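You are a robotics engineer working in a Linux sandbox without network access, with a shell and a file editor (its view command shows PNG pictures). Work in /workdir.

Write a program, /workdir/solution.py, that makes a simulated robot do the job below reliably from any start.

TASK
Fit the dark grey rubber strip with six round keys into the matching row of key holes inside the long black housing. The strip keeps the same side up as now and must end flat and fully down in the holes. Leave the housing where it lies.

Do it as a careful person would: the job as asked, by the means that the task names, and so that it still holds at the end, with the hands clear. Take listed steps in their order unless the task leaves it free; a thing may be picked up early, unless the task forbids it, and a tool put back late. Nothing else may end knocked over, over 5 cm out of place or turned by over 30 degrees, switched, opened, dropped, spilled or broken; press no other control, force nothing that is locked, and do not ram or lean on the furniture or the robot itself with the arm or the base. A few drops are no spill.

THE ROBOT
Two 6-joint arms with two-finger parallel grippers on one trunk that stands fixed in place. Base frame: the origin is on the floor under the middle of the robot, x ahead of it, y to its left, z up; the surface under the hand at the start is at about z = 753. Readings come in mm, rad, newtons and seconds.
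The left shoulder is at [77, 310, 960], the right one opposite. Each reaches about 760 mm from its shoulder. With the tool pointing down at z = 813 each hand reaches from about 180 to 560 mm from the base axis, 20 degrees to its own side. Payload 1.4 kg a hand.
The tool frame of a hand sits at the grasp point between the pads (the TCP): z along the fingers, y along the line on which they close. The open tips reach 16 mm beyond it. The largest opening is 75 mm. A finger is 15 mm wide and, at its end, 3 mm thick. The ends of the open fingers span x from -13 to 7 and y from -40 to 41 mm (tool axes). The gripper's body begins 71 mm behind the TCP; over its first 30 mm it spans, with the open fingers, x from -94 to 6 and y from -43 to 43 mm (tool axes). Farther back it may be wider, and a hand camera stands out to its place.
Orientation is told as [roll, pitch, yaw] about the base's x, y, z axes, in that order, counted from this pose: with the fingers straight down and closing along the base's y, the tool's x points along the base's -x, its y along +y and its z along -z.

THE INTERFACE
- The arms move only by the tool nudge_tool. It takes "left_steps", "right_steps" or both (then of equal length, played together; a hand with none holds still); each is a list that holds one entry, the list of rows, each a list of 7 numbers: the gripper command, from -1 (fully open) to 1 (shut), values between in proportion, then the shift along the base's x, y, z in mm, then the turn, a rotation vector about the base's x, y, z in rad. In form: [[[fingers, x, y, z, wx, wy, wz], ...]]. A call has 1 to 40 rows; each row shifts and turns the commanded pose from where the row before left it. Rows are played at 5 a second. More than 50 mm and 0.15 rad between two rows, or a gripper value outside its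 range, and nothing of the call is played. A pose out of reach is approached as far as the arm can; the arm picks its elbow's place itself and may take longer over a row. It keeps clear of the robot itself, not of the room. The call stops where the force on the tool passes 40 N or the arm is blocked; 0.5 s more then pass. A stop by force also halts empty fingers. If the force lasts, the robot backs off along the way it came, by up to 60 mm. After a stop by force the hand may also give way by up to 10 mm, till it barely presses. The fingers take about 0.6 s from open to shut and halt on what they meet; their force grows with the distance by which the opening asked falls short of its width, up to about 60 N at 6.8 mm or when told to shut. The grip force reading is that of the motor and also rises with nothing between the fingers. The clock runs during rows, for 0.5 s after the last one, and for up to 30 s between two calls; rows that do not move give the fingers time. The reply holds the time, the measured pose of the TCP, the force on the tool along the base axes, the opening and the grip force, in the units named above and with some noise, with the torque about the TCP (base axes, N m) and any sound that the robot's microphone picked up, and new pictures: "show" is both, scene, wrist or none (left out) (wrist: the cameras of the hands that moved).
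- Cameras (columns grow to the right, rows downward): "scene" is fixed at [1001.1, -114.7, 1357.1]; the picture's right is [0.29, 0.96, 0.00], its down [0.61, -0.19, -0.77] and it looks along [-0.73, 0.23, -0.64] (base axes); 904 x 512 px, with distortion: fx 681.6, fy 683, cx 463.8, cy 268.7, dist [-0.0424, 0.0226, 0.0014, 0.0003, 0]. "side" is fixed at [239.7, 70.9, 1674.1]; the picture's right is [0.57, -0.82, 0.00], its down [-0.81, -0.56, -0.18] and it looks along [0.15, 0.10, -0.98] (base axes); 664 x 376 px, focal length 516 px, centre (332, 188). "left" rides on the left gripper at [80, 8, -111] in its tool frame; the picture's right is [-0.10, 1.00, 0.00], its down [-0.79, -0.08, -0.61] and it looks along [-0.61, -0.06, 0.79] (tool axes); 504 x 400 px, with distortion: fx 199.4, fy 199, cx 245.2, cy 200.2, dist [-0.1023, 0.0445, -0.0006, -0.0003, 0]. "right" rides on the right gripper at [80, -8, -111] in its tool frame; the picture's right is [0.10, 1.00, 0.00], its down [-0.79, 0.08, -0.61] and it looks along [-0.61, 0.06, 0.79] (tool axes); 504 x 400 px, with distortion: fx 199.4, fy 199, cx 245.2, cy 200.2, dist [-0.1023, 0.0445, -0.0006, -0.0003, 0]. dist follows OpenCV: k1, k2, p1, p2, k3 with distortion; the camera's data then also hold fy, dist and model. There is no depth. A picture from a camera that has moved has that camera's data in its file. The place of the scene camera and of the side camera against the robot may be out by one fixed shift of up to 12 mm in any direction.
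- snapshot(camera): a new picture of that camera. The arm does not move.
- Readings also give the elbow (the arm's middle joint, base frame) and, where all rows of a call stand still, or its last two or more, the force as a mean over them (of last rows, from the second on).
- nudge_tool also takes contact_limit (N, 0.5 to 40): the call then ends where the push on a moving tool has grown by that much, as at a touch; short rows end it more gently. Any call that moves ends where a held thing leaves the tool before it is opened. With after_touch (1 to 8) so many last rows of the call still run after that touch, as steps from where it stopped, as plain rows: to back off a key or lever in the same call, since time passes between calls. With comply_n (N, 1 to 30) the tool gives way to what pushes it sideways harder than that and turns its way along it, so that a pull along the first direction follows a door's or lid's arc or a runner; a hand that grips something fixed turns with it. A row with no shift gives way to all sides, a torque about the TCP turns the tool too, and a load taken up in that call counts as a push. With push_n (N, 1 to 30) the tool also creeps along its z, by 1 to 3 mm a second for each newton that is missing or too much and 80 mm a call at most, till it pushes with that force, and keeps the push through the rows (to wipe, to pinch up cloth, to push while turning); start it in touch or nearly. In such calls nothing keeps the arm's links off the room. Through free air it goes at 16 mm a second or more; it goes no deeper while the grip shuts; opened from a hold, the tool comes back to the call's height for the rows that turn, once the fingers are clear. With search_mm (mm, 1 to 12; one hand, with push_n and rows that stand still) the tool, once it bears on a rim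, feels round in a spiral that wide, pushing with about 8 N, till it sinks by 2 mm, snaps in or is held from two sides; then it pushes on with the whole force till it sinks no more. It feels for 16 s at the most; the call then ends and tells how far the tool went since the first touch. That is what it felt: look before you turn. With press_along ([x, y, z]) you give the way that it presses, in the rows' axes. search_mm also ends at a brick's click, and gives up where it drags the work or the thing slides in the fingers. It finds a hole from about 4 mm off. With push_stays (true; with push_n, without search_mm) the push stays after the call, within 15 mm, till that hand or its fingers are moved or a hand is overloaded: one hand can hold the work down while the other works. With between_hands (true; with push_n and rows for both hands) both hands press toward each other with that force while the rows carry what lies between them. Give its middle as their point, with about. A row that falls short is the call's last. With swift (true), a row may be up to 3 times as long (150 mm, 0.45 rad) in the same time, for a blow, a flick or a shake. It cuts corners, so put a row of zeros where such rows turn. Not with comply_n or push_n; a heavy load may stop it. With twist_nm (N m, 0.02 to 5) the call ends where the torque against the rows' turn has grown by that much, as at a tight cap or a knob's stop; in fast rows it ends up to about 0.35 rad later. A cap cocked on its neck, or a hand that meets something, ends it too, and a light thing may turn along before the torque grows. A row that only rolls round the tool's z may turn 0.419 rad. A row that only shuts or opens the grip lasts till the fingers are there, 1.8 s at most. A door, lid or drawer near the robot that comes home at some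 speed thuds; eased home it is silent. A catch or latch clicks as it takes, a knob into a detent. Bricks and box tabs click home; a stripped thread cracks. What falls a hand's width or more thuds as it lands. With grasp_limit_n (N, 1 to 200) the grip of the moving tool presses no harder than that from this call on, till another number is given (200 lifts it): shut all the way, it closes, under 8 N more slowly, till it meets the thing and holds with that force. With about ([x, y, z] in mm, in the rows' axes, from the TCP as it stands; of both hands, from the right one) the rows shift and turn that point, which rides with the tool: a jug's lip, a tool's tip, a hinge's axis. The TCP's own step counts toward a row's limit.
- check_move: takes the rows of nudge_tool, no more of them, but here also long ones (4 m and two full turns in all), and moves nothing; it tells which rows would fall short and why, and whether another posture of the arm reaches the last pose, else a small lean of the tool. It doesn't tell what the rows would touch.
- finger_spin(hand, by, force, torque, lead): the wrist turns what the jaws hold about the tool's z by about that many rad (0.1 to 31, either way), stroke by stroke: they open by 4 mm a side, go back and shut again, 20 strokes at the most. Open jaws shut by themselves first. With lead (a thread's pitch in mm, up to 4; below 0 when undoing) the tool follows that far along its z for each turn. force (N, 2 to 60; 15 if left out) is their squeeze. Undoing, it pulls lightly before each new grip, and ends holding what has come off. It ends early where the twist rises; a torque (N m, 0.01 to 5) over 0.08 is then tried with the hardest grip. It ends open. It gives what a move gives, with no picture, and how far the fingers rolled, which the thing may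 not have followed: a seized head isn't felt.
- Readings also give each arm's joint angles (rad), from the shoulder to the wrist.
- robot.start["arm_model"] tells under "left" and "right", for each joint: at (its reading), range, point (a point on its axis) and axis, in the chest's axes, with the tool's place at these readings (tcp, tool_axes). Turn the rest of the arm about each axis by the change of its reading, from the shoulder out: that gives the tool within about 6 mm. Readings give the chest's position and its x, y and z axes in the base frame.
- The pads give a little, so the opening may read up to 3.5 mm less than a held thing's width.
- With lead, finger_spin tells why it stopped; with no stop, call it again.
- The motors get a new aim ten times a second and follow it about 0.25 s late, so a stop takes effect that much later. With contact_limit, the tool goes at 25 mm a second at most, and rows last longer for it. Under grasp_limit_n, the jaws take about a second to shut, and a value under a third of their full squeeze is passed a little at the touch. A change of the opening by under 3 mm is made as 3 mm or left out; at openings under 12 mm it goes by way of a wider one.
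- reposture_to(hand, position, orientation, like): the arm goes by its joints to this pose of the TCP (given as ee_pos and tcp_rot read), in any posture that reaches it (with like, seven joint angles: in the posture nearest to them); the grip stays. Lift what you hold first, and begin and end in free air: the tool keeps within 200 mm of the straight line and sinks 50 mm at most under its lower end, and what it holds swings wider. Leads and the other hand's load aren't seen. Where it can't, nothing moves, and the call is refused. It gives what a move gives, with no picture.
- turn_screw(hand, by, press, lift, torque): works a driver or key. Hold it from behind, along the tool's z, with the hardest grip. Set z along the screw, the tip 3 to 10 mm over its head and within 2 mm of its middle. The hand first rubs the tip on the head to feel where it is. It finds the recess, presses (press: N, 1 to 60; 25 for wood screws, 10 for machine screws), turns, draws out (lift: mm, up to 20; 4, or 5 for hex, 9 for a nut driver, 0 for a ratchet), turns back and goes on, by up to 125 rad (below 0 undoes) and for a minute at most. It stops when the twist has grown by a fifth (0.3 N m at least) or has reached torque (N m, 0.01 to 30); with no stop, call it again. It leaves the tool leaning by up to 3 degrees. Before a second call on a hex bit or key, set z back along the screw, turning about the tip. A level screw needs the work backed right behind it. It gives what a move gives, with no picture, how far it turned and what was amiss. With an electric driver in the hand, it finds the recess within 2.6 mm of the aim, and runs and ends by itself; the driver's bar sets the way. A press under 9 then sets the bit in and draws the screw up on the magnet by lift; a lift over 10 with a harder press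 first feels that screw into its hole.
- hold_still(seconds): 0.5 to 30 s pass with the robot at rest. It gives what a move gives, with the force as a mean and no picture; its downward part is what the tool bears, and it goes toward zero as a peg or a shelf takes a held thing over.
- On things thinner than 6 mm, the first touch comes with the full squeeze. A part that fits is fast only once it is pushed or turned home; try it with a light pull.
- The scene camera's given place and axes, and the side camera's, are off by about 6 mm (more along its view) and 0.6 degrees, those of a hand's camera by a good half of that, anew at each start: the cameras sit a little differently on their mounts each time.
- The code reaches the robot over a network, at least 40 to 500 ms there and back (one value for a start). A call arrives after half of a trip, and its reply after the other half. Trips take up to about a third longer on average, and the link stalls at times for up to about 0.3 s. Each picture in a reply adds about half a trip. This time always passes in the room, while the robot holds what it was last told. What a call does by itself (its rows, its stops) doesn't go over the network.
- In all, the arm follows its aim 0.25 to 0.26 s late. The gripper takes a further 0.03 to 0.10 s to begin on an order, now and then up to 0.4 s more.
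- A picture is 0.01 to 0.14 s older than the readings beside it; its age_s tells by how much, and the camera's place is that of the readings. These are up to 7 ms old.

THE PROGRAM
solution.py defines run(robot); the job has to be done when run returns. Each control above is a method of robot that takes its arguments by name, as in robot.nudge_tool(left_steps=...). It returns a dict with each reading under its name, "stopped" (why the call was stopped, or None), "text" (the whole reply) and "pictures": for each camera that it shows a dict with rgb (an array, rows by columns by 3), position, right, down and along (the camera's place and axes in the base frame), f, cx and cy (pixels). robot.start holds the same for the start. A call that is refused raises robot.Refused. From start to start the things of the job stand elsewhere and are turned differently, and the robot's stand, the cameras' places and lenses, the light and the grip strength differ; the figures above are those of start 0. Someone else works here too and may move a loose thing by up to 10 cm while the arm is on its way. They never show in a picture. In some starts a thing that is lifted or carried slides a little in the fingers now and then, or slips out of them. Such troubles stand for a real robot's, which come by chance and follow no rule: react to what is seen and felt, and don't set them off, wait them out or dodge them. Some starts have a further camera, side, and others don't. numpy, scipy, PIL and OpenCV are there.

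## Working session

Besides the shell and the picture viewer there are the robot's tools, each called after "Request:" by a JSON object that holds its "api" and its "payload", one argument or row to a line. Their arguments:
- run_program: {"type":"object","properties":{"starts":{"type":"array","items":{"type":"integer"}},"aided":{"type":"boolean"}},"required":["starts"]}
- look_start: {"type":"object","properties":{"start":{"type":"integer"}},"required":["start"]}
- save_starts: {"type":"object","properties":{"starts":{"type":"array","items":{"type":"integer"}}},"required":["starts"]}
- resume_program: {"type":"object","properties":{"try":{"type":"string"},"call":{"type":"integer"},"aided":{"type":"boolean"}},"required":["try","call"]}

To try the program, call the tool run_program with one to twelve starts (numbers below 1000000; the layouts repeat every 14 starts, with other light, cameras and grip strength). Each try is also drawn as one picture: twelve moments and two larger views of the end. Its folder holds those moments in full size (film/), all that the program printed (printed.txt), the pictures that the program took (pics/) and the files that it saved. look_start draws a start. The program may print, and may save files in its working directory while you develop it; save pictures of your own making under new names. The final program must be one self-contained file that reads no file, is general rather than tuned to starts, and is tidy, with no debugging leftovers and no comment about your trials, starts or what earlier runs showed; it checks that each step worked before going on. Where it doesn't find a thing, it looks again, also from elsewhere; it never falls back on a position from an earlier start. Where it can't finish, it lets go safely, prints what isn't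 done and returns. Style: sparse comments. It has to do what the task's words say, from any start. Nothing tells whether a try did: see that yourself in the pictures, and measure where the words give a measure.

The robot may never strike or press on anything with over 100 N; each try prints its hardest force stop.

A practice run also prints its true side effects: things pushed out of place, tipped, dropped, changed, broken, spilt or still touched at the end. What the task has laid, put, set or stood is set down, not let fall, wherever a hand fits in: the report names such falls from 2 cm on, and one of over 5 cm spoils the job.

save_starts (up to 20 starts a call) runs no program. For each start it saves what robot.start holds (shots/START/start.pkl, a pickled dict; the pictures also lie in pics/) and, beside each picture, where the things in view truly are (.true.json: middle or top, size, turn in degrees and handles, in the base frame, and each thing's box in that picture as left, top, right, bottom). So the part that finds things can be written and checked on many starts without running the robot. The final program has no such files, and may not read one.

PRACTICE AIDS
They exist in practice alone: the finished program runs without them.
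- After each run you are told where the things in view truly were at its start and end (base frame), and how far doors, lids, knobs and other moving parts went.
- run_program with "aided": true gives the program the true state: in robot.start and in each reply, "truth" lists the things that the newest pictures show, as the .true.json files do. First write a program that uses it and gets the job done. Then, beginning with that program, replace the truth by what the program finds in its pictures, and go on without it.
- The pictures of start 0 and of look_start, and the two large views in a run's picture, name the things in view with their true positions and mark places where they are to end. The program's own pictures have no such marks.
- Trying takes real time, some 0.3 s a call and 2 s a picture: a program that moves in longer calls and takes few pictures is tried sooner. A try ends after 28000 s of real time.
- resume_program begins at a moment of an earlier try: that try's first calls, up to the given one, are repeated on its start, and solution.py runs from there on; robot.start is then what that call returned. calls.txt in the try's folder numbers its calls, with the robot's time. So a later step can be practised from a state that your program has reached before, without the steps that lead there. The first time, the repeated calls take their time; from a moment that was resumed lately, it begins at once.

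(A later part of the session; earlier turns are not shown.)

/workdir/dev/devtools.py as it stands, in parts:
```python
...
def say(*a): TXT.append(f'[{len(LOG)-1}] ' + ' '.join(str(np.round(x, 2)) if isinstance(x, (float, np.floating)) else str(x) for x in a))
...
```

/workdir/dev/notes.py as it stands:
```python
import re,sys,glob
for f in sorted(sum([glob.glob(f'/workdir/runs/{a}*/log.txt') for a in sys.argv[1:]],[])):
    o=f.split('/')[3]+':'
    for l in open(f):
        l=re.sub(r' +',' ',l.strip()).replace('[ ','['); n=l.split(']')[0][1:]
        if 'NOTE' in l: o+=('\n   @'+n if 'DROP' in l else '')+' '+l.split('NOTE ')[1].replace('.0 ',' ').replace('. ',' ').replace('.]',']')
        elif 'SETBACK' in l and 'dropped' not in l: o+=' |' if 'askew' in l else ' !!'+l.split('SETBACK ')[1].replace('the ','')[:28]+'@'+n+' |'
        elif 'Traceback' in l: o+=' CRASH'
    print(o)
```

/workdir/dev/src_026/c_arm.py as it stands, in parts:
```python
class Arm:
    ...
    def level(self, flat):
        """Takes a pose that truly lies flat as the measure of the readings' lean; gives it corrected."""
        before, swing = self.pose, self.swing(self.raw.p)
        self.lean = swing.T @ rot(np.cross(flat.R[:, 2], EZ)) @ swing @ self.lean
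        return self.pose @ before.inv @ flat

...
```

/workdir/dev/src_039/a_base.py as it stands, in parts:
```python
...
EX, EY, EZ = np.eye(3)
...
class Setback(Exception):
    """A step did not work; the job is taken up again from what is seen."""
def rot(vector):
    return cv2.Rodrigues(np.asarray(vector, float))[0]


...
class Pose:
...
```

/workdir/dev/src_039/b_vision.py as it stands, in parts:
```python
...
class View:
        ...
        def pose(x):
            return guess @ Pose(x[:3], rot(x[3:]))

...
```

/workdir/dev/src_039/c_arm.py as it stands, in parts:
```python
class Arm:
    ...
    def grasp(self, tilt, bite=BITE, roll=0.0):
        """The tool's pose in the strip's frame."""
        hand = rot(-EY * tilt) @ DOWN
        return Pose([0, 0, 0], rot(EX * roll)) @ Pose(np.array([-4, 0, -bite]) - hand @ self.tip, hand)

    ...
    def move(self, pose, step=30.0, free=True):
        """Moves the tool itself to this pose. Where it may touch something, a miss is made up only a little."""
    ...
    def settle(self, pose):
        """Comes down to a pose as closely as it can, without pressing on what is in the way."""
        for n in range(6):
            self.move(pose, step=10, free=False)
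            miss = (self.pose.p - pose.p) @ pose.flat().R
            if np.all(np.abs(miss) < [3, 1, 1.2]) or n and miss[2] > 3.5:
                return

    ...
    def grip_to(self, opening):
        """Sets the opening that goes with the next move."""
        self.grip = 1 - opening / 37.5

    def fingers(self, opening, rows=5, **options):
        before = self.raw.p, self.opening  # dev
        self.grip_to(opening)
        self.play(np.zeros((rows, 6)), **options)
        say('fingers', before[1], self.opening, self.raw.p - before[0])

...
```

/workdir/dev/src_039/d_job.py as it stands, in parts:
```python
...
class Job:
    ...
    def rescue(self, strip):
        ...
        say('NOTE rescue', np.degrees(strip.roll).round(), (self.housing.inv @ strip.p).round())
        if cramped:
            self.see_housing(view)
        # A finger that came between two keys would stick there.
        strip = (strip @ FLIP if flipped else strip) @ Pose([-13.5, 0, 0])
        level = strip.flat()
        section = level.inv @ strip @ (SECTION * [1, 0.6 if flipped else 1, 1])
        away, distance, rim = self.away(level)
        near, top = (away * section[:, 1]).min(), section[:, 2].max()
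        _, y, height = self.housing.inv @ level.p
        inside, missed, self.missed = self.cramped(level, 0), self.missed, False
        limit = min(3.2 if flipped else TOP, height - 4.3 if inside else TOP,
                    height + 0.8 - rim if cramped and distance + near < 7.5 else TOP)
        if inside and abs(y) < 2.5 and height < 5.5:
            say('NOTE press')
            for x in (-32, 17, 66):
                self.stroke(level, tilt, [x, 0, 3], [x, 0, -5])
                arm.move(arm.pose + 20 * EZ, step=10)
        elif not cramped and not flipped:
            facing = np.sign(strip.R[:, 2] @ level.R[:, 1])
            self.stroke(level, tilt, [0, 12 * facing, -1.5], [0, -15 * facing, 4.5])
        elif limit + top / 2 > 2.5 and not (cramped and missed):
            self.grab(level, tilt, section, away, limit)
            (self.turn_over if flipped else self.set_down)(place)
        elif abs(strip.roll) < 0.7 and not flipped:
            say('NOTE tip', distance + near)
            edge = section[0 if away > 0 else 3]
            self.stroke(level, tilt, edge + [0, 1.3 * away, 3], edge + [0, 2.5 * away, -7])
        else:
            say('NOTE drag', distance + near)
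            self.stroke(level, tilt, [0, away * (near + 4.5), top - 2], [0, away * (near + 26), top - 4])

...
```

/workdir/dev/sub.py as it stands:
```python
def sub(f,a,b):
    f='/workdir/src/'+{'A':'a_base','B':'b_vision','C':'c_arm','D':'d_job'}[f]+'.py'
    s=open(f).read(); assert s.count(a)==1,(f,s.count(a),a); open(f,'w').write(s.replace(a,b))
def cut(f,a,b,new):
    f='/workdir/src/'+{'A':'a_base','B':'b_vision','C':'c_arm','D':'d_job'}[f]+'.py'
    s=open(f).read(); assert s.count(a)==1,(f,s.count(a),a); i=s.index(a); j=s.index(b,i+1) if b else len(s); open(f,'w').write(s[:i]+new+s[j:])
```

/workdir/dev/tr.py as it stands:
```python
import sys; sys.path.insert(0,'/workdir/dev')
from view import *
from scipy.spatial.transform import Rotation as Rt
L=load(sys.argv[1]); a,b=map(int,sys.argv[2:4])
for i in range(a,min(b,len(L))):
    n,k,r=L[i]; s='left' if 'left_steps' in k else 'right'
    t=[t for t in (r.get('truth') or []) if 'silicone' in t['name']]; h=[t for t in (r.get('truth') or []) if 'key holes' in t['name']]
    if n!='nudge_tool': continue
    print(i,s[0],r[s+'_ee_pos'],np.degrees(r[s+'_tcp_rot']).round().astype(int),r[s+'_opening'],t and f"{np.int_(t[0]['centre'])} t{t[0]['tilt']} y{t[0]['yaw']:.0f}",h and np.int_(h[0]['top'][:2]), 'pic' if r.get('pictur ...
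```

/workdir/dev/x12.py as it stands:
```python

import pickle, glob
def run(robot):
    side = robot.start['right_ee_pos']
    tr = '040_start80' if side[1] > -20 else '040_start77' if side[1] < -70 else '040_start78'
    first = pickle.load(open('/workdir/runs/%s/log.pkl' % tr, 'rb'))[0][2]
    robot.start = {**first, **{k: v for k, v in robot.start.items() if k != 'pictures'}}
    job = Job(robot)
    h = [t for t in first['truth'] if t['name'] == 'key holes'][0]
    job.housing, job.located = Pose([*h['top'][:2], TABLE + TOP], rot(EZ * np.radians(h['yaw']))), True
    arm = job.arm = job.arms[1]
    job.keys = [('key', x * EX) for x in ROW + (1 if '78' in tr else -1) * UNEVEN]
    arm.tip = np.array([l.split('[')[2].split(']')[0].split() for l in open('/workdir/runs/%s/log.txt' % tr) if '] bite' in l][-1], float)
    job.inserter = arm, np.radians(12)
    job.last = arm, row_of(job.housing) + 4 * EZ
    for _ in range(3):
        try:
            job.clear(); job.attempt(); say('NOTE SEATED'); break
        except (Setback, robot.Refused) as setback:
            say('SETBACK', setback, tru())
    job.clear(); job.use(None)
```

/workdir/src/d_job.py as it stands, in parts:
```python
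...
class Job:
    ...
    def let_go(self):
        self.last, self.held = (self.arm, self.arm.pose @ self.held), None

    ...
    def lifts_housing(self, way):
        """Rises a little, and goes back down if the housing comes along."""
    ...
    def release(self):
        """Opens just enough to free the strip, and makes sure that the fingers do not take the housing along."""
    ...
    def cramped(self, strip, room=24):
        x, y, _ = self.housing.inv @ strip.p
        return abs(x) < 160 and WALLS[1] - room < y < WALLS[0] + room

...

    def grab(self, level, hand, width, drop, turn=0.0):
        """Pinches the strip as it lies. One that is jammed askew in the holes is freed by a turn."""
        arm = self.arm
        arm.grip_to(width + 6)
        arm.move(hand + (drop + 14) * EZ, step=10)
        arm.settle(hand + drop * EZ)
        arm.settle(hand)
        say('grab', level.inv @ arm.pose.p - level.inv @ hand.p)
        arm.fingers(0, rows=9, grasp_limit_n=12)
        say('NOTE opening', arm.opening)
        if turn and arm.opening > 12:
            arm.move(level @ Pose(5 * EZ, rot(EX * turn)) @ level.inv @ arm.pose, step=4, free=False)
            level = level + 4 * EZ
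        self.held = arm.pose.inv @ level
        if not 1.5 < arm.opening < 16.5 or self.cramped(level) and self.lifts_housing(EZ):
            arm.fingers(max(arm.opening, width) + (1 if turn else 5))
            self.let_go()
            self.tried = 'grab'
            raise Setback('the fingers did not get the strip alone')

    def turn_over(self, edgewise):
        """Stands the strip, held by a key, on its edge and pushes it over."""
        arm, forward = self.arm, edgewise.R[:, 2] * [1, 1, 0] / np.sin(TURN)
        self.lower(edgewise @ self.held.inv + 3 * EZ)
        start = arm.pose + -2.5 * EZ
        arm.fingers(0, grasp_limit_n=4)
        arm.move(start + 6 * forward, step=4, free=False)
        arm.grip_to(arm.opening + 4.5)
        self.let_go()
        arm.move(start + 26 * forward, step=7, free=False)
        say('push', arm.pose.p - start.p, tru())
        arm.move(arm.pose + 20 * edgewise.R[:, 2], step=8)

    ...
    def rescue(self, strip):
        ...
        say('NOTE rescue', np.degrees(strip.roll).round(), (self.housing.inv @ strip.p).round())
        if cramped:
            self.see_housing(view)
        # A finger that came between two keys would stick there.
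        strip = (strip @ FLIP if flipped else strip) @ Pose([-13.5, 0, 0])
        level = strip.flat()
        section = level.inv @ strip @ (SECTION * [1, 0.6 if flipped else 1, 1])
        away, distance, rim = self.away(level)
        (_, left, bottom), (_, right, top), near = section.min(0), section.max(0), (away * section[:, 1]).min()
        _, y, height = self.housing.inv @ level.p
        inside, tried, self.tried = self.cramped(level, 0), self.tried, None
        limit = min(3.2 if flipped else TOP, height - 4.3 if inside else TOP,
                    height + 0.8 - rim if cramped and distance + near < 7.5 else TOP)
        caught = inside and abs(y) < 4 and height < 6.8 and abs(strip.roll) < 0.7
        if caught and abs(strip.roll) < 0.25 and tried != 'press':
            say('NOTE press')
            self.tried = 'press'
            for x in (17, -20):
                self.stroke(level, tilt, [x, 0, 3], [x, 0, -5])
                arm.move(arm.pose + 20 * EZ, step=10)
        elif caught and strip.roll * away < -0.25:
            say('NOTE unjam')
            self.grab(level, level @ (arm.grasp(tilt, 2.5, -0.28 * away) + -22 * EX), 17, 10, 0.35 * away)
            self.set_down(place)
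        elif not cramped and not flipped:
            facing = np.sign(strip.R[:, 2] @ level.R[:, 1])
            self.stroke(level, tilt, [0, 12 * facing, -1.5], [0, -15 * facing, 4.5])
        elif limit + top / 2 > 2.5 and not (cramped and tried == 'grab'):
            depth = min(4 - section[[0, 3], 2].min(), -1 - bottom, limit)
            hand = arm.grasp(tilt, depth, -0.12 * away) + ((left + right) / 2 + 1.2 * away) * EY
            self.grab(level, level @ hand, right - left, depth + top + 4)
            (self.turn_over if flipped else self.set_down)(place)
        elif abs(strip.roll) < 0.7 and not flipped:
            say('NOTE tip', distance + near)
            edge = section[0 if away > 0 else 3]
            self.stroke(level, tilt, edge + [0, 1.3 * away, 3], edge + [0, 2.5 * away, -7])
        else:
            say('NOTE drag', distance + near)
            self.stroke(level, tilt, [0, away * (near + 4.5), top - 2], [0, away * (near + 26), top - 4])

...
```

```bash
cd /workdir/dev; python - <<'E'
from sub import *
cut('D',"    def grab(self","    def turn_over","""    def close_on(self, level, hand, width, drop):
        arm = self.arm
        arm.grip_to(width + 6)
        arm.move(level @ hand + (drop + 14) * EZ, step=10)
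        arm.settle(level @ hand + drop * EZ)
        arm.settle(level @ hand)
        say('grab', level.inv @ arm.pose.p - hand.p)
        self.held = arm.pose.inv @ level
        arm.fingers(0, rows=9, grasp_limit_n=12)
        say('NOTE opening', arm.opening)

    def grab(self, level, tilt, section, away, limit):
        \"\"\"Pinches the strip as it lies, leaning away from the wall and reaching no deeper than the limit.\"\"\"
        arm, (_, left, bottom), (_, right, top) = self.arm, section.min(0), section.max(0)
        depth = min(4 - section[[0, 3], 2].min(), -1 - bottom, limit)
        hand = arm.grasp(tilt, depth, -0.12 * away) + ((left + right) / 2 + 1.2 * away) * EY
        self.close_on(level, hand, right - left, depth + top + 4)
        if not 1.5 < arm.opening < 16.5 or self.cramped(level) and self.lifts_housing(EZ):
            arm.fingers(max(arm.opening, right - left) + 5)
            self.let_go()
            self.tried = 'grab'
            raise Setback('the fingers did not get the strip alone')

    def unjam(self, level, tilt, away):
        \"\"\"Pinches a strip that is jammed askew in the holes, clear of the posts, and turns it level.\"\"\"
        arm = self.arm
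        self.close_on(level, arm.grasp(tilt, 2.5, -0.28 * away) + -40 * EX, 17, 10)
        if arm.opening > 12:
            arm.move(level @ Pose(3 * EZ, rot(EX * 0.35 * away)) @ level.inv @ arm.pose, step=4, free=False)
        self.release()

""")
cut('D',"            self.grab(level, level @ (arm.grasp(tilt, 2.5","        elif not cramped and not flipped","""            self.unjam(level, tilt, away)
""")
sub('D',"""            depth = min(4 - section[[0, 3], 2].min(), -1 - bottom, limit)
            hand = arm.grasp(tilt, depth, -0.12 * away) + ((left + right) / 2 + 1.2 * away) * EY
            self.grab(level, level @ hand, right - left, depth + top + 4)
""","""            self.grab(level, tilt, section, away, limit)
""")
sub('D',"""        (_, left, bottom), (_, right, top), near = section.min(0), section.max(0), (away * section[:, 1]).min()
""","""        near, top = (away * section[:, 1]).min(), section[:, 2].max()
""")
E
cd ..; dev/mk.sh src/d_job.py dev/x12.py; sed -n '/def rescue/,/def clear/p' src/d_job.py | tail -32
```

```text
        section = level.inv @ strip @ (SECTION * [1, 0.6 if flipped else 1, 1])
        away, distance, rim = self.away(level)
        near, top = (away * section[:, 1]).min(), section[:, 2].max()
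        _, y, height = self.housing.inv @ level.p
        inside, tried, self.tried = self.cramped(level, 0), self.tried, None
        limit = min(3.2 if flipped else TOP, height - 4.3 if inside else TOP,
                    height + 0.8 - rim if cramped and distance + near < 7.5 else TOP)
        caught = inside and abs(y) < 4 and height < 6.8 and abs(strip.roll) < 0.7
        if caught and abs(strip.roll) < 0.25 and tried != 'press':
            say('NOTE press')
            self.tried = 'press'
            for x in (17, -20):
                self.stroke(level, tilt, [x, 0, 3], [x, 0, -5])
                arm.move(arm.pose + 20 * EZ, step=10)
        elif caught and strip.roll * away < -0.25:
            say('NOTE unjam')
            self.unjam(level, tilt, away)
        elif not cramped and not flipped:
            facing = np.sign(strip.R[:, 2] @ level.R[:, 1])
            self.stroke(level, tilt, [0, 12 * facing, -1.5], [0, -15 * facing, 4.5])
        elif limit + top / 2 > 2.5 and not (cramped and tried == 'grab'):
            self.grab(level, tilt, section, away, limit)
            (self.turn_over if flipped else self.set_down)(place)
        elif abs(strip.roll) < 0.7 and not flipped:
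            say('NOTE tip', distance + near)
            edge = section[0 if away > 0 else 3]
            self.stroke(level, tilt, edge + [0, 1.3 * away, 3], edge + [0, 2.5 * away, -7])
        else:
            say('NOTE drag', distance + near)
            self.stroke(level, tilt, [0, away * (near + 4.5), top - 2], [0, away * (near + 26), top - 4])

    def clear(self):
```

Request:
{"api": "resume_program", "payload": {
  "try": "040_start80",
  "call": 165,
  "aided": true
}}

```text
start 80: the program ran to its end; ended at 386 s after 77 calls; force stops 0; side effects: none; picture: runs/051_start80/film.png
truly, at the start (base frame, mm): silicone key strip middle [473.0, 105.0, 757.0], turned -121.0 degrees; key holes top [487.0, 2.0, 755.0], turned 6.0 degrees; lot card middle [416.0, -200.0, 761.0], turned -90.0 degrees; panel housing middle [489.0, -19.0, 768.0], turned 6.0 degrees; key strip tray middle [540.0, -200.0, 771.0], turned -92.0 degrees; circuit board middle [464.0, -357.0, 793.0], turned -135.0 degrees; circuit board middle [466.0, -376.0, 783.0], turned -93.0 degrees; circuit board middle [479.0, -349.0, 766.0], turned -105.0 degrees; circuit board middle [511.0, -346.0, 765.0], turned -149.0 degrees; circuit board middle [523.0, -354.0, 784.0], turned -115.0 degrees; inspection stamp middle [450.0, 235.0, 792.0], turned 0.0 degrees; circuit board middle [546.0, -351.0, 772.0], turned 94.0 degrees; circuit board middle [493.0, -399.0, 774.0], turned -126.0 degrees; circuit board middle [528.0, -419.0, 774.0], turned -139.0 degrees; circuit board middle [599.0, -346.0, 771.0], turned -84.0 degrees; circuit board middle [551.0, -425.0, 776.0], turned -115.0 degrees
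truly, at the end (base frame, mm): silicone key strip middle [487.0, -3.0, 760.0], turned -175.0 degrees; key holes top [488.0, -2.0, 755.0], turned 6.0 degrees; circuit board middle [464.0, -357.0, 793.0], turned -135.0 degrees; circuit board middle [466.0, -376.0, 783.0], turned -93.0 degrees; circuit board middle [479.0, -349.0, 766.0], turned -105.0 degrees; inspection stamp middle [450.0, 235.0, 792.0], turned 0.0 degrees; circuit board middle [511.0, -346.0, 765.0], turned -149.0 degrees; circuit board middle [523.0, -354.0, 784.0], turned -115.0 degrees; lot card middle [416.0, -200.0, 761.0], turned -90.0 degrees; circuit board middle [528.0, -419.0, 774.0], turned -139.0 degrees; circuit board middle [551.0, -425.0, 776.0], turned -115.0 degrees; circuit board middle [546.0, -351.0, 772.0], turned 94.0 degrees; circuit board middle [578.0, -426.0, 777.0], turned -142.0 degrees; key strip tray middle [540.0, -200.0, 771.0], turned -92.0 degrees; circuit board middle [599.0, -346.0, 771.0], turned -84.0 degrees; ink pad middle [585.0, 242.0, 761.0], turned -90.0 degrees
```

Request:
{"api": "resume_program", "payload": {
  "try": "040_start77",
  "call": 74,
  "aided": true
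}}

```text
start 77: the program ran to its end; ended at 217 s after 42 calls; force stops 0; side effects: none; picture: runs/052_start77/film.png
truly, at the start (base frame, mm): silicone key strip middle [477.0, -11.0, 757.0], turned -142.0 degrees; key holes top [420.0, -88.0, 755.0], turned 0.0 degrees; inspection stamp middle [350.0, 135.0, 792.0], turned 0.0 degrees; panel housing middle [420.0, -109.0, 768.0], turned 0.0 degrees; lot card middle [316.0, -300.0, 761.0], turned -90.0 degrees; ink pad middle [485.0, 142.0, 761.0], turned -90.0 degrees; key strip tray middle [440.0, -300.0, 771.0], turned -92.0 degrees; red reject bin middle [650.0, -155.0, 783.0], turned -89.0 degrees; circuit board middle [364.0, -457.0, 793.0], turned -135.0 degrees; circuit board middle [411.0, -446.0, 765.0], turned -149.0 degrees; circuit board middle [446.0, -451.0, 772.0], turned 94.0 degrees; circuit board middle [649.0, -156.0, 762.0], turned 3.0 degrees; circuit board middle [423.0, -454.0, 784.0], turned -115.0 degrees; circuit board middle [379.0, -449.0, 766.0], turned -105.0 degrees; tester mains plug middle [645.0, 188.0, 819.0], turned 0.0 degrees; green tested bin middle [650.0, -30.0, 783.0], turned -91.0 degrees
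truly, at the end (base frame, mm): silicone key strip middle [420.0, -87.0, 760.0], turned -180.0 degrees; key holes top [420.0, -87.0, 755.0], turned 0.0 degrees; circuit board middle [364.0, -457.0, 793.0], turned -135.0 degrees; circuit board middle [366.0, -476.0, 783.0], turned -93.0 degrees; lot card middle [316.0, -300.0, 761.0], turned -90.0 degrees; circuit board middle [379.0, -449.0, 766.0], turned -105.0 degrees; circuit board middle [411.0, -446.0, 765.0], turned -149.0 degrees; circuit board middle [423.0, -454.0, 784.0], turned -115.0 degrees; circuit board middle [393.0, -499.0, 774.0], turned -126.0 degrees; circuit board middle [402.0, -523.0, 776.0], turned -39.0 degrees; circuit board middle [446.0, -451.0, 772.0], turned 94.0 degrees; circuit board middle [428.0, -519.0, 774.0], turned -139.0 degrees; key strip tray middle [440.0, -300.0, 771.0], turned -92.0 degrees; circuit board middle [451.0, -525.0, 776.0], turned -115.0 degrees; circuit board middle [478.0, -526.0, 777.0], turned -142.0 degrees; circuit board middle [499.0, -446.0, 771.0], turned -84.0 degrees
```

```bash
cd /workdir; python dev/notes.py 051 052; grep -E '\] grab' runs/051*/log.txt runs/052*/log.txt; python dev/tr.py 051_start80 26 38; python dev/tr.py 052_start77 26 38
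```

```text
051_start80: rescue 29 [-1 -0 5] unjam opening 15.8 | rescue -0 [0 -0 6] press | SEATED
052_start77: rescue 29 [0 -1 4] unjam opening 0.0 !!housing is not where it was @30 | SEATED
runs/051_start80/log.txt:[30] grab [0.09 0.94 2.25]
runs/052_start77/log.txt:[27] grab [-0.49  0.35  0.06]
26 r [429.1, -1.3, 787.9] [ 22 -12  -6] 23.2 [485   5 761] t13 y-174 [486   3] 
27 r [429.2, -1.3, 788.0] [ 22 -12  -6] 23.2 [485   5 761] t13 y-174 [486   3] 
28 r [429.6, -1.8, 788.1] [ 22 -12  -6] 23.2 [485   5 761] t13 y-174 [486   3] 
29 r [429.6, -1.7, 788.0] [ 22 -12  -6] 23.2 [485   5 761] t13 y-174 [486   3] 
30 r [429.8, -1.7, 788.0] [ 22 -12  -6] 23.2 [485   5 761] t13 y-174 [486   3] 
31 r [429.7, -4.2, 786.2] [ 21 -12  -5] 15.8 [486   4 764] t23 y-172 [487   3] 
32 r [428.8, -0.9, 787.1] [  0 -13   0] 15.4 [487  -3 767] t2 y-173 [488  -2] 
33 r [428.9, -0.8, 787.2] [  0 -13   0] 18.4 [487  -2 763] t6 y-173 [488  -2] 
34 r [428.9, -0.8, 787.2] [  0 -13   0] 18.4 [487  -2 763] t6 y-173 [488  -2] pic
35 r [428.9, -3.0, 790.4] [  0 -13   0] 18.4 [487  -3 763] t3 y-173 [488  -2] 
36 r [428.9, -2.9, 790.5] [  0 -13   0] 18.4 [487  -3 763] t4 y-173 [488  -2] pic
37 r [429.1, -5.3, 817.9] [  0 -13   0] 18.4 [487  -3 763] t7 y-173 [488  -2] 
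26 r [360.6, -97.3, 778.0] [ 15 -11  -5] 22.7 [420 -86 763] t25 y180 [420 -86] 
27 r [362.0, -95.3, 779.7] [ 15 -12  -5] 22.7 [420 -86 763] t25 y180 [420 -86] 
28 r [363.7, -94.1, 781.5] [ 16 -12  -5] 0.0 [420 -87 764] t21 y-179 [420 -87] 
29 r [363.6, -93.9, 781.7] [ 16 -12  -5] 18.0 [420 -87 760] t0 y-180 [420 -87] 
30 r [363.7, -93.9, 781.7] [ 16 -12  -5] 18.0 [420 -87 760] t0 y-180 [420 -87] pic
31 r [364.2, -94.2, 781.9] [ 16 -12  -5] 0.0 [420 -87 760] t0 y-180 [420 -87] 
32 r [365.5, -94.1, 863.8] [ 16 -12  -5] 0.0 [420 -87 760] t0 y-180 [420 -87] 
33 r [365.6, -94.0, 863.9] [ 16 -12  -5] 0.0 [420 -87 760] t0 y-180 [420 -87] pic
34 r [415.9, -91.1, 872.9] [ -1 -10  -1] 33.0 [420 -87 760] t0 y-180 [420 -87] 
35 r [416.0, -91.0, 873.0] [ -1 -10  -1] 33.0 [420 -87 760] t0 y-180 [420 -87] pic
36 r [418.1, -91.5, 827.6] [ -1 -10  -1] 33.0 [420 -87 760] t0 y-180 [420 -87] 
37 r [418.0, -91.4, 827.6] [ -1 -10  -1] 33.0 [420 -87 760] t0 y-180 [420 -87] pic
```

```bash
cd /workdir; cp -r src dev/src_052; dev/mk.sh src/d_job.py
```

```text
(no output)
```

Request:
{"api": "run_program", "payload": {
  "starts": [84,85,86,87,88,89,90,91,92,93,94,95],
  "aided": true
}}

```text
start 84: the program ran to its end; ended at 187 s after 133 calls; force stops 0; side effects: none; picture: runs/053_start84/film.png
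truly, at the start (base frame, mm): silicone key strip middle [497.0, 40.0, 757.0], turned 34.0 degrees; key holes top [507.0, -85.0, 755.0], turned -15.0 degrees; inspection stamp middle [450.0, 185.0, 792.0], turned 0.0 degrees; ink pad middle [585.0, 192.0, 761.0], turned -90.0 degrees; lot card middle [416.0, -250.0, 761.0], turned -90.0 degrees; panel housing middle [501.0, -105.0, 768.0], turned -15.0 degrees; key strip tray middle [540.0, -250.0, 771.0], turned -92.0 degrees; tester mains plug middle [745.0, 238.0, 819.0], turned 0.0 degrees; circuit board middle [464.0, -407.0, 793.0], turned -135.0 degrees; green tested bin middle [750.0, 20.0, 783.0], turned -91.0 degrees
truly, at the end (base frame, mm): silicone key strip middle [506.0, -85.0, 760.0], turned -15.0 degrees; key holes top [507.0, -84.0, 755.0], turned -15.0 degrees; circuit board middle [464.0, -407.0, 793.0], turned -135.0 degrees; circuit board middle [466.0, -426.0, 783.0], turned -93.0 degrees; circuit board middle [479.0, -399.0, 766.0], turned -105.0 degrees; circuit board middle [493.0, -449.0, 774.0], turned -126.0 degrees; lot card middle [416.0, -250.0, 761.0], turned -90.0 degrees; circuit board middle [511.0, -396.0, 765.0], turned -149.0 degrees; circuit board middle [523.0, -404.0, 784.0], turned -115.0 degrees; circuit board middle [528.0, -469.0, 774.0], turned -139.0 degrees; inspection stamp middle [450.0, 185.0, 792.0], turned 0.0 degrees; circuit board middle [546.0, -401.0, 772.0], turned 94.0 degrees; circuit board middle [551.0, -475.0, 776.0], turned -115.0 degrees; circuit board middle [578.0, -476.0, 777.0], turned -142.0 degrees; key strip tray middle [540.0, -250.0, 771.0], turned -92.0 degrees; circuit board middle [599.0, -396.0, 771.0], turned -84.0 degrees
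The strip is seated.

start 85: the program ran to its end; ended at 228 s after 149 calls; force stops 0; side effects: none; picture: runs/053_start85/film.png
truly, at the start (base frame, mm): silicone key strip middle [423.0, 28.0, 757.0], turned 18.0 degrees; key holes top [435.0, -105.0, 755.0], turned 167.0 degrees; lot card middle [366.0, -250.0, 761.0], turned -90.0 degrees; panel housing middle [440.0, -84.0, 768.0], turned 167.0 degrees; key strip tray middle [490.0, -250.0, 771.0], turned -92.0 degrees; circuit board middle [414.0, -407.0, 793.0], turned -135.0 degrees; circuit board middle [429.0, -399.0, 766.0], turned -105.0 degrees; circuit board middle [461.0, -396.0, 765.0], turned -149.0 degrees; circuit board middle [416.0, -426.0, 783.0], turned -93.0 degrees; circuit board middle [473.0, -404.0, 784.0], turned -115.0 degrees; circuit board middle [496.0, -401.0, 772.0], turned 94.0 degrees; circuit board middle [443.0, -449.0, 774.0], turned -126.0 degrees; circuit board middle [549.0, -396.0, 771.0], turned -84.0 degrees; circuit board middle [478.0, -469.0, 774.0], turned -139.0 degrees; inspection stamp middle [400.0, 185.0, 792.0], turned 0.0 degrees; circuit board middle [501.0, -475.0, 776.0], turned -115.0 degrees
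truly, at the end (base frame, mm): silicone key strip middle [435.0, -106.0, 760.0], turned -13.0 degrees; key holes top [434.0, -106.0, 755.0], turned 167.0 degrees; circuit board middle [414.0, -407.0, 793.0], turned -135.0 degrees; circuit board middle [416.0, -426.0, 783.0], turned -93.0 degrees; circuit board middle [429.0, -399.0, 766.0], turned -105.0 degrees; circuit board middle [443.0, -449.0, 774.0], turned -126.0 degrees; circuit board middle [473.0, -404.0, 784.0], turned -115.0 degrees; circuit board middle [461.0, -396.0, 765.0], turned -149.0 degrees; circuit board middle [478.0, -469.0, 774.0], turned -139.0 degrees; lot card middle [366.0, -250.0, 761.0], turned -90.0 degrees; inspection stamp middle [400.0, 185.0, 792.0], turned 0.0 degrees; circuit board middle [496.0, -401.0, 772.0], turned 94.0 degrees; circuit board middle [501.0, -475.0, 776.0], turned -115.0 degrees; circuit board middle [528.0, -476.0, 777.0], turned -142.0 degrees; circuit board middle [549.0, -396.0, 771.0], turned -84.0 degrees; key strip tray middle [490.0, -250.0, 771.0], turned -92.0 degrees
The strip is seated.

start 86: the program ran to its end; ended at 108 s after 71 calls; force stops 0; side effects: none; picture: runs/053_start86/film.png
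truly, at the start (base frame, mm): silicone key strip middle [392.0, 53.0, 757.0], turned -49.0 degrees; key holes top [392.0, -78.0, 755.0], turned 4.0 degrees; inspection stamp middle [350.0, 185.0, 792.0], turned 0.0 degrees; panel housing middle [394.0, -99.0, 768.0], turned 4.0 degrees; ink pad middle [485.0, 192.0, 761.0], turned -90.0 degrees; lot card middle [316.0, -250.0, 761.0], turned -90.0 degrees; key strip tray middle [440.0, -250.0, 771.0], turned -92.0 degrees; tester mains plug middle [645.0, 238.0, 819.0], turned 0.0 degrees; circuit board middle [364.0, -407.0, 793.0], turned -135.0 degrees; circuit board middle [411.0, -396.0, 765.0], turned -149.0 degrees; circuit board middle [380.0, -399.0, 766.0], turned -105.0 degrees; circuit board middle [423.0, -404.0, 784.0], turned -115.0 degrees; circuit board middle [446.0, -401.0, 772.0], turned 94.0 degrees; green tested bin middle [650.0, 20.0, 783.0], turned -91.0 degrees; circuit board middle [366.0, -426.0, 783.0], turned -93.0 degrees; circuit board middle [651.0, 20.0, 762.0], turned -3.0 degrees
truly, at the end (base frame, mm): silicone key strip middle [393.0, -79.0, 760.0], turned 4.0 degrees; key holes top [392.0, -78.0, 755.0], turned 4.0 degrees; circuit board middle [364.0, -407.0, 793.0], turned -135.0 degrees; circuit board middle [366.0, -426.0, 783.0], turned -93.0 degrees; circuit board middle [380.0, -399.0, 766.0], turned -105.0 degrees; circuit board middle [393.0, -449.0, 774.0], turned -126.0 degrees; circuit board middle [423.0, -404.0, 784.0], turned -115.0 degrees; circuit board middle [411.0, -396.0, 765.0], turned -149.0 degrees; circuit board middle [402.0, -473.0, 776.0], turned -39.0 degrees; circuit board middle [428.0, -469.0, 774.0], turned -139.0 degrees; circuit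 board middle [446.0, -401.0, 772.0], turned 94.0 degrees; lot card middle [316.0, -250.0, 761.0], turned -90.0 degrees; circuit board middle [451.0, -475.0, 776.0], turned -115.0 degrees; circuit board middle [478.0, -476.0, 777.0], turned -142.0 degrees; inspection stamp middle [350.0, 185.0, 792.0], turned 0.0 degrees; circuit board middle [499.0, -396.0, 771.0], turned -84.0 degrees
The strip is seated.

start 87: the program ran to its end; ended at 116 s after 77 calls; force stops 0; side effects: none; picture: runs/053_start87/film.png
truly, at the start (base frame, mm): silicone key strip middle [449.0, 76.0, 757.0], turned -167.0 degrees; key holes top [441.0, -61.0, 755.0], turned -171.0 degrees; inspection stamp middle [400.0, 185.0, 792.0], turned 0.0 degrees; lot card middle [366.0, -250.0, 761.0], turned -90.0 degrees; key strip tray middle [490.0, -250.0, 771.0], turned -92.0 degrees; panel housing middle [437.0, -40.0, 768.0], turned -171.0 degrees; ink pad middle [535.0, 192.0, 761.0], turned -90.0 degrees; circuit board middle [414.0, -407.0, 793.0], turned -135.0 degrees; circuit board middle [461.0, -396.0, 765.0], turned -149.0 degrees; circuit board middle [429.0, -399.0, 766.0], turned -105.0 degrees; circuit board middle [473.0, -404.0, 784.0], turned -115.0 degrees; circuit board middle [416.0, -426.0, 783.0], turned -93.0 degrees; circuit board middle [496.0, -401.0, 772.0], turned 94.0 degrees; circuit board middle [443.0, -449.0, 774.0], turned -126.0 degrees; circuit board middle [549.0, -396.0, 771.0], turned -84.0 degrees; tester mains plug middle [695.0, 238.0, 819.0], turned 0.0 degrees
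truly, at the end (base frame, mm): silicone key strip middle [441.0, -62.0, 760.0], turned -170.0 degrees; key holes top [441.0, -63.0, 755.0], turned -170.0 degrees; circuit board middle [414.0, -407.0, 793.0], turned -135.0 degrees; circuit board middle [416.0, -426.0, 783.0], turned -93.0 degrees; circuit board middle [429.0, -399.0, 766.0], turned -105.0 degrees; circuit board middle [443.0, -449.0, 774.0], turned -126.0 degrees; lot card middle [366.0, -250.0, 761.0], turned -90.0 degrees; circuit board middle [461.0, -396.0, 765.0], turned -149.0 degrees; circuit board middle [473.0, -404.0, 784.0], turned -115.0 degrees; circuit board middle [452.0, -473.0, 776.0], turned -39.0 degrees; circuit board middle [478.0, -469.0, 774.0], turned -139.0 degrees; circuit board middle [496.0, -401.0, 772.0], turned 94.0 degrees; inspection stamp middle [400.0, 185.0, 792.0], turned 0.0 degrees; circuit board middle [501.0, -475.0, 776.0], turned -115.0 degrees; circuit board middle [528.0, -476.0, 777.0], turned -142.0 degrees; key strip tray middle [490.0, -250.0, 771.0], turned -92.0 degrees
The strip is seated.

start 88: the program ran to its end; ended at 174 s after 109 calls; force stops 0; side effects: none; picture: runs/053_start88/film.png
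truly, at the start (base frame, mm): silicone key strip middle [462.0, 70.0, 757.0], turned 150.0 degrees; key holes top [414.0, -43.0, 755.0], turned -14.0 degrees; inspection stamp middle [350.0, 185.0, 792.0], turned 0.0 degrees; lot card middle [316.0, -250.0, 761.0], turned -90.0 degrees; panel housing middle [409.0, -63.0, 768.0], turned -14.0 degrees; key strip tray middle [440.0, -250.0, 771.0], turned -92.0 degrees; ink pad middle [485.0, 192.0, 761.0], turned -90.0 degrees; circuit board middle [364.0, -407.0, 793.0], turned -135.0 degrees; circuit board middle [411.0, -396.0, 765.0], turned -149.0 degrees; circuit board middle [379.0, -399.0, 766.0], turned -105.0 degrees; circuit board middle [423.0, -404.0, 784.0], turned -115.0 degrees; circuit board middle [366.0, -426.0, 783.0], turned -93.0 degrees; circuit board middle [446.0, -401.0, 772.0], turned 94.0 degrees; tester mains plug middle [645.0, 238.0, 819.0], turned 0.0 degrees; circuit board middle [393.0, -449.0, 774.0], turned -126.0 degrees; circuit board middle [499.0, -396.0, 771.0], turned -84.0 degrees
truly, at the end (base frame, mm): silicone key strip middle [415.0, -41.0, 760.0], turned 164.0 degrees; key holes top [415.0, -41.0, 755.0], turned -15.0 degrees; circuit board middle [364.0, -407.0, 793.0], turned -135.0 degrees; circuit board middle [366.0, -426.0, 783.0], turned -93.0 degrees; circuit board middle [379.0, -399.0, 766.0], turned -105.0 degrees; circuit board middle [393.0, -449.0, 774.0], turned -126.0 degrees; circuit board middle [423.0, -404.0, 784.0], turned -115.0 degrees; circuit board middle [411.0, -396.0, 765.0], turned -149.0 degrees; circuit board middle [402.0, -473.0, 776.0], turned -39.0 degrees; circuit board middle [428.0, -469.0, 774.0], turned -139.0 degrees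; lot card middle [316.0, -250.0, 761.0], turned -90.0 degrees; circuit board middle [446.0, -401.0, 772.0], turned 94.0 degrees; circuit board middle [451.0, -475.0, 776.0], turned -115.0 degrees; inspection stamp middle [350.0, 185.0, 792.0], turned 0.0 degrees; circuit board middle [478.0, -476.0, 777.0], turned -142.0 degrees; key strip tray middle [440.0, -250.0, 771.0], turned -92.0 degrees
The strip is seated.

start 89: the program ran to its end; ended at 245 s after 157 calls; force stops 0; side effects: none; picture: runs/053_start89/film.png
truly, at the start (base frame, mm): silicone key strip middle [428.0, 99.0, 757.0], turned 132.0 degrees; key holes top [499.0, -22.0, 755.0], turned 2.0 degrees; inspection stamp middle [450.0, 185.0, 792.0], turned 0.0 degrees; lot card middle [416.0, -250.0, 761.0], turned -90.0 degrees; panel housing middle [500.0, -43.0, 768.0], turned 2.0 degrees; ink pad middle [585.0, 192.0, 761.0], turned -90.0 degrees; key strip tray middle [540.0, -250.0, 771.0], turned -92.0 degrees; circuit board middle [464.0, -407.0, 793.0], turned -135.0 degrees
truly, at the end (base frame, mm): silicone key strip middle [499.0, -22.0, 760.0], turned -178.0 degrees; key holes top [499.0, -21.0, 755.0], turned 2.0 degrees; circuit board middle [464.0, -407.0, 793.0], turned -135.0 degrees; circuit board middle [466.0, -426.0, 783.0], turned -93.0 degrees; lot card middle [416.0, -250.0, 761.0], turned -90.0 degrees; circuit board middle [479.0, -399.0, 766.0], turned -105.0 degrees; circuit board middle [493.0, -449.0, 774.0], turned -126.0 degrees; circuit board middle [511.0, -396.0, 765.0], turned -149.0 degrees; circuit board middle [523.0, -404.0, 784.0], turned -115.0 degrees; inspection stamp middle [450.0, 185.0, 792.0], turned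 0.0 degrees; circuit board middle [528.0, -469.0, 774.0], turned -139.0 degrees; circuit board middle [546.0, -401.0, 772.0], turned 94.0 degrees; circuit board middle [551.0, -475.0, 776.0], turned -115.0 degrees; key strip tray middle [540.0, -250.0, 771.0], turned -92.0 degrees; circuit board middle [578.0, -476.0, 777.0], turned -142.0 degrees; circuit board middle [599.0, -396.0, 771.0], turned -84.0 degrees
The strip is seated.

start 90: the program ran to its end; ended at 232 s after 120 calls; force stops 0; side effects: none; picture: runs/053_start90/film.png
truly, at the start (base frame, mm): silicone key strip middle [511.0, 132.0, 757.0], turned 0.0 degrees; key holes top [489.0, -9.0, 755.0], turned 5.0 degrees; inspection stamp middle [450.0, 235.0, 792.0], turned 0.0 degrees; lot card middle [416.0, -200.0, 761.0], turned -90.0 degrees; panel housing middle [491.0, -30.0, 768.0], turned 5.0 degrees; ink pad middle [585.0, 242.0, 761.0], turned -90.0 degrees; key strip tray middle [540.0, -200.0, 771.0], turned -92.0 degrees; circuit board middle [464.0, -357.0, 793.0], turned -135.0 degrees; circuit board middle [480.0, -349.0, 766.0], turned -105.0 degrees; circuit board middle [466.0, -376.0, 783.0], turned -93.0 degrees; circuit board middle [511.0, -346.0, 765.0], turned -149.0 degrees; circuit board middle [523.0, -354.0, 784.0], turned -115.0 degrees; circuit board middle [546.0, -351.0, 772.0], turned 94.0 degrees; circuit board middle [493.0, -399.0, 774.0], turned -126.0 degrees; circuit board middle [599.0, -346.0, 771.0], turned -84.0 degrees; circuit board middle [528.0, -419.0, 774.0], turned -139.0 degrees
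truly, at the end (base frame, mm): silicone key strip middle [488.0, -9.0, 760.0], turned 5.0 degrees; key holes top [489.0, -9.0, 755.0], turned 5.0 degrees; circuit board middle [464.0, -357.0, 793.0], turned -135.0 degrees; circuit board middle [466.0, -376.0, 783.0], turned -93.0 degrees; inspection stamp middle [450.0, 235.0, 792.0], turned 0.0 degrees; circuit board middle [480.0, -349.0, 766.0], turned -105.0 degrees; circuit board middle [493.0, -399.0, 774.0], turned -126.0 degrees; lot card middle [416.0, -200.0, 761.0], turned -90.0 degrees; circuit board middle [511.0, -346.0, 765.0], turned -149.0 degrees; circuit board middle [523.0, -354.0, 784.0], turned -115.0 degrees; circuit board middle [528.0, -419.0, 774.0], turned -139.0 degrees; circuit board middle [546.0, -351.0, 772.0], turned 94.0 degrees; circuit board middle [551.0, -425.0, 776.0], turned -115.0 degrees; circuit board middle [578.0, -426.0, 777.0], turned -142.0 degrees; key strip tray middle [540.0, -200.0, 771.0], turned -92.0 degrees; ink pad middle [585.0, 242.0, 761.0], turned -90.0 degrees
The strip is seated.

start 91: the program ran to its end; ended at 118 s after 91 calls; force stops 0; side effects: none; picture: runs/053_start91/film.png
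truly, at the start (base frame, mm): silicone key strip middle [477.0, -11.0, 757.0], turned -142.0 degrees; key holes top [420.0, -88.0, 755.0], turned 0.0 degrees; inspection stamp middle [350.0, 135.0, 792.0], turned 0.0 degrees; panel housing middle [420.0, -109.0, 768.0], turned 0.0 degrees; lot card middle [316.0, -300.0, 761.0], turned -90.0 degrees; key strip tray middle [440.0, -300.0, 771.0], turned -92.0 degrees; ink pad middle [485.0, 142.0, 761.0], turned -90.0 degrees; circuit board middle [364.0, -457.0, 793.0], turned -135.0 degrees; circuit board middle [411.0, -446.0, 765.0], turned -149.0 degrees; circuit board middle [379.0, -449.0, 766.0], turned -105.0 degrees; circuit board middle [446.0, -451.0, 772.0], turned 94.0 degrees; circuit board middle [423.0, -454.0, 784.0], turned -115.0 degrees; circuit board middle [366.0, -476.0, 783.0], turned -93.0 degrees; red reject bin middle [650.0, -155.0, 783.0], turned -89.0 degrees; circuit board middle [499.0, -446.0, 771.0], turned -84.0 degrees; tester mains plug middle [645.0, 188.0, 819.0], turned 0.0 degrees
truly, at the end (base frame, mm): silicone key strip middle [419.0, -88.0, 760.0], turned 180.0 degrees; key holes top [420.0, -88.0, 755.0], turned 0.0 degrees; circuit board middle [364.0, -457.0, 793.0], turned -135.0 degrees; circuit board middle [366.0, -476.0, 783.0], turned -93.0 degrees; circuit board middle [379.0, -449.0, 766.0], turned -105.0 degrees; circuit board middle [423.0, -454.0, 784.0], turned -115.0 degrees; circuit board middle [411.0, -446.0, 765.0], turned -149.0 degrees; circuit board middle [393.0, -499.0, 774.0], turned -126.0 degrees; lot card middle [316.0, -300.0, 761.0], turned -90.0 degrees; circuit board middle [402.0, -523.0, 776.0], turned -39.0 degrees; circuit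 board middle [428.0, -519.0, 774.0], turned -139.0 degrees; circuit board middle [446.0, -451.0, 772.0], turned 94.0 degrees; circuit board middle [451.0, -525.0, 776.0], turned -115.0 degrees; key strip tray middle [440.0, -300.0, 771.0], turned -92.0 degrees; circuit board middle [478.0, -526.0, 777.0], turned -142.0 degrees; circuit board middle [499.0, -446.0, 771.0], turned -84.0 degrees
truly, parts that move: tester lid turns from 0 (shut) to 100 (open) degrees: -0 at the start, -0 to -0 on the way, -0 at the end
The strip is seated.

start 92: the program ran to its end; ended at 228 s after 142 calls; force stops 0; side effects: none; picture: runs/053_start92/film.png
truly, at the start (base frame, mm): silicone key strip middle [471.0, 68.0, 757.0], turned 29.0 degrees; key holes top [433.0, -50.0, 755.0], turned 9.0 degrees; inspection stamp middle [400.0, 185.0, 792.0], turned 0.0 degrees; panel housing middle [436.0, -71.0, 768.0], turned 9.0 degrees; lot card middle [366.0, -250.0, 761.0], turned -90.0 degrees; ink pad middle [535.0, 192.0, 761.0], turned -90.0 degrees; key strip tray middle [490.0, -250.0, 771.0], turned -92.0 degrees; circuit board middle [414.0, -407.0, 793.0], turned -135.0 degrees; tester mains plug middle [695.0, 238.0, 819.0], turned 0.0 degrees; circuit board middle [430.0, -399.0, 766.0], turned -105.0 degrees; circuit board middle [461.0, -396.0, 765.0], turned -149.0 degrees; circuit board middle [416.0, -426.0, 783.0], turned -93.0 degrees; circuit board middle [473.0, -404.0, 784.0], turned -115.0 degrees; circuit board middle [496.0, -401.0, 772.0], turned 94.0 degrees; green tested bin middle [700.0, 20.0, 783.0], turned -91.0 degrees; circuit board middle [443.0, -449.0, 774.0], turned -126.0 degrees
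truly, at the end (base frame, mm): silicone key strip middle [433.0, -47.0, 760.0], turned 8.0 degrees; key holes top [432.0, -47.0, 755.0], turned 8.0 degrees; circuit board middle [414.0, -407.0, 793.0], turned -135.0 degrees; circuit board middle [416.0, -426.0, 783.0], turned -93.0 degrees; circuit board middle [430.0, -399.0, 766.0], turned -105.0 degrees; lot card middle [366.0, -250.0, 761.0], turned -90.0 degrees; circuit board middle [443.0, -449.0, 774.0], turned -126.0 degrees; circuit board middle [461.0, -396.0, 765.0], turned -149.0 degrees; circuit board middle [473.0, -404.0, 784.0], turned -115.0 degrees; circuit board middle [478.0, -469.0, 774.0], turned -139.0 degrees; circuit board middle [496.0, -401.0, 772.0], turned 94.0 degrees; inspection stamp middle [400.0, 185.0, 792.0], turned 0.0 degrees; circuit board middle [501.0, -475.0, 776.0], turned -115.0 degrees; key strip tray middle [490.0, -250.0, 771.0], turned -92.0 degrees; circuit board middle [528.0, -476.0, 777.0], turned -142.0 degrees; circuit board middle [549.0, -396.0, 771.0], turned -84.0 degrees
The strip is seated.

start 93: the program ran to its end; ended at 91 s after 64 calls; force stops 0; side effects: none; picture: runs/053_start93/film.png
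truly, at the start (base frame, mm): silicone key strip middle [417.0, 6.0, 757.0], turned -23.0 degrees; key holes top [413.0, -82.0, 755.0], turned -8.0 degrees; inspection stamp middle [350.0, 185.0, 792.0], turned 0.0 degrees; ink pad middle [485.0, 192.0, 761.0], turned -90.0 degrees; lot card middle [316.0, -250.0, 761.0], turned -90.0 degrees; panel housing middle [410.0, -103.0, 768.0], turned -8.0 degrees; key strip tray middle [440.0, -250.0, 771.0], turned -92.0 degrees; tester mains plug middle [645.0, 238.0, 819.0], turned 0.0 degrees; circuit board middle [364.0, -407.0, 793.0], turned -135.0 degrees; circuit board middle [411.0, -396.0, 765.0], turned -149.0 degrees; circuit board middle [379.0, -399.0, 766.0], turned -105.0 degrees; green tested bin middle [650.0, 20.0, 783.0], turned -91.0 degrees; circuit board middle [366.0, -426.0, 783.0], turned -93.0 degrees; circuit board middle [423.0, -404.0, 784.0], turned -115.0 degrees; circuit board middle [446.0, -401.0, 772.0], turned 94.0 degrees; circuit board middle [651.0, 20.0, 762.0], turned -3.0 degrees
truly, at the end (base frame, mm): silicone key strip middle [413.0, -82.0, 760.0], turned -8.0 degrees; key holes top [413.0, -81.0, 755.0], turned -8.0 degrees; circuit board middle [364.0, -407.0, 793.0], turned -135.0 degrees; circuit board middle [366.0, -426.0, 783.0], turned -93.0 degrees; circuit board middle [379.0, -399.0, 766.0], turned -105.0 degrees; circuit board middle [393.0, -449.0, 774.0], turned -126.0 degrees; circuit board middle [423.0, -404.0, 784.0], turned -115.0 degrees; circuit board middle [411.0, -396.0, 765.0], turned -149.0 degrees; circuit board middle [402.0, -473.0, 776.0], turned -39.0 degrees; lot card middle [316.0, -250.0, 761.0], turned -90.0 degrees; circuit board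 middle [428.0, -469.0, 774.0], turned -139.0 degrees; circuit board middle [446.0, -401.0, 772.0], turned 94.0 degrees; circuit board middle [451.0, -475.0, 776.0], turned -115.0 degrees; circuit board middle [478.0, -476.0, 777.0], turned -142.0 degrees; inspection stamp middle [350.0, 185.0, 792.0], turned 0.0 degrees; key strip tray middle [440.0, -250.0, 771.0], turned -92.0 degrees
truly, parts that move: tester lid turns from 0 (shut) to 100 (open) degrees: -0 at the start, -0 to -0 on the way, -0 at the end
The strip is seated.

start 94: the program ran to its end; ended at 179 s after 130 calls; force stops 0; side effects: none; picture: runs/053_start94/film.png
truly, at the start (base frame, mm): silicone key strip middle [473.0, 105.0, 757.0], turned -121.0 degrees; key holes top [487.0, 2.0, 755.0], turned 6.0 degrees; inspection stamp middle [450.0, 235.0, 792.0], turned 0.0 degrees; ink pad middle [585.0, 242.0, 761.0], turned -90.0 degrees; panel housing middle [489.0, -19.0, 768.0], turned 6.0 degrees; lot card middle [416.0, -200.0, 761.0], turned -90.0 degrees; key strip tray middle [540.0, -200.0, 771.0], turned -92.0 degrees; circuit board middle [464.0, -357.0, 793.0], turned -135.0 degrees; tester mains plug middle [745.0, 288.0, 819.0], turned 0.0 degrees; circuit board middle [466.0, -376.0, 783.0], turned -93.0 degrees; circuit board middle [479.0, -349.0, 766.0], turned -105.0 degrees; circuit board middle [511.0, -346.0, 765.0], turned -149.0 degrees; green tested bin middle [750.0, 70.0, 783.0], turned -91.0 degrees; circuit board middle [523.0, -354.0, 784.0], turned -115.0 degrees
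truly, at the end (base frame, mm): silicone key strip middle [486.0, 2.0, 760.0], turned -174.0 degrees; key holes top [486.0, 3.0, 755.0], turned 6.0 degrees; circuit board middle [464.0, -357.0, 793.0], turned -135.0 degrees; circuit board middle [466.0, -376.0, 783.0], turned -93.0 degrees; circuit board middle [479.0, -349.0, 766.0], turned -105.0 degrees; circuit board middle [493.0, -399.0, 774.0], turned -126.0 degrees; inspection stamp middle [450.0, 235.0, 792.0], turned 0.0 degrees; lot card middle [416.0, -200.0, 761.0], turned -90.0 degrees; circuit board middle [511.0, -346.0, 765.0], turned -149.0 degrees; circuit board middle [523.0, -354.0, 784.0], turned -115.0 degrees; circuit board middle [528.0, -419.0, 774.0], turned -139.0 degrees; circuit board middle [546.0, -351.0, 772.0], turned 94.0 degrees; circuit board middle [551.0, -425.0, 776.0], turned -115.0 degrees; circuit board middle [578.0, -426.0, 777.0], turned -142.0 degrees; key strip tray middle [540.0, -200.0, 771.0], turned -92.0 degrees; circuit board middle [599.0, -346.0, 771.0], turned -84.0 degrees
The strip is seated.

start 95: the program ran to its end; ended at 91 s after 65 calls; force stops 0; side effects: none; picture: runs/053_start95/film.png
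truly, at the start (base frame, mm): silicone key strip middle [343.0, 102.0, 757.0], turned 25.0 degrees; key holes top [420.0, 12.0, 755.0], turned 0.0 degrees; inspection stamp middle [350.0, 235.0, 792.0], turned 0.0 degrees; panel housing middle [420.0, -9.0, 768.0], turned 0.0 degrees; lot card middle [316.0, -200.0, 761.0], turned -90.0 degrees; ink pad middle [485.0, 242.0, 761.0], turned -90.0 degrees; key strip tray middle [440.0, -200.0, 771.0], turned -92.0 degrees; circuit board middle [364.0, -357.0, 793.0], turned -135.0 degrees; tester mains plug middle [645.0, 288.0, 819.0], turned 0.0 degrees; circuit board middle [411.0, -346.0, 765.0], turned -149.0 degrees; circuit board middle [379.0, -349.0, 766.0], turned -105.0 degrees; circuit board middle [446.0, -351.0, 772.0], turned 94.0 degrees; circuit board middle [423.0, -354.0, 784.0], turned -115.0 degrees; circuit board middle [366.0, -376.0, 783.0], turned -93.0 degrees; red reject bin middle [650.0, -55.0, 783.0], turned -89.0 degrees; circuit board middle [649.0, -56.0, 762.0], turned 3.0 degrees
truly, at the end (base frame, mm): silicone key strip middle [420.0, 12.0, 760.0], turned 1.0 degrees; key holes top [421.0, 12.0, 755.0], turned 0.0 degrees; circuit board middle [364.0, -357.0, 793.0], turned -135.0 degrees; circuit board middle [366.0, -376.0, 783.0], turned -93.0 degrees; circuit board middle [393.0, -399.0, 774.0], turned -126.0 degrees; circuit board middle [379.0, -349.0, 766.0], turned -105.0 degrees; circuit board middle [402.0, -423.0, 776.0], turned -39.0 degrees; circuit board middle [423.0, -354.0, 784.0], turned -115.0 degrees; inspection stamp middle [350.0, 235.0, 792.0], turned 0.0 degrees; circuit board middle [428.0, -419.0, 774.0], turned -139.0 degrees; circuit board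 middle [411.0, -346.0, 765.0], turned -149.0 degrees; circuit board middle [451.0, -425.0, 776.0], turned -115.0 degrees; circuit board middle [446.0, -351.0, 772.0], turned 94.0 degrees; circuit board middle [478.0, -426.0, 777.0], turned -142.0 degrees; lot card middle [316.0, -200.0, 761.0], turned -90.0 degrees; circuit board middle [499.0, -346.0, 771.0], turned -84.0 degrees
The strip is seated.
```

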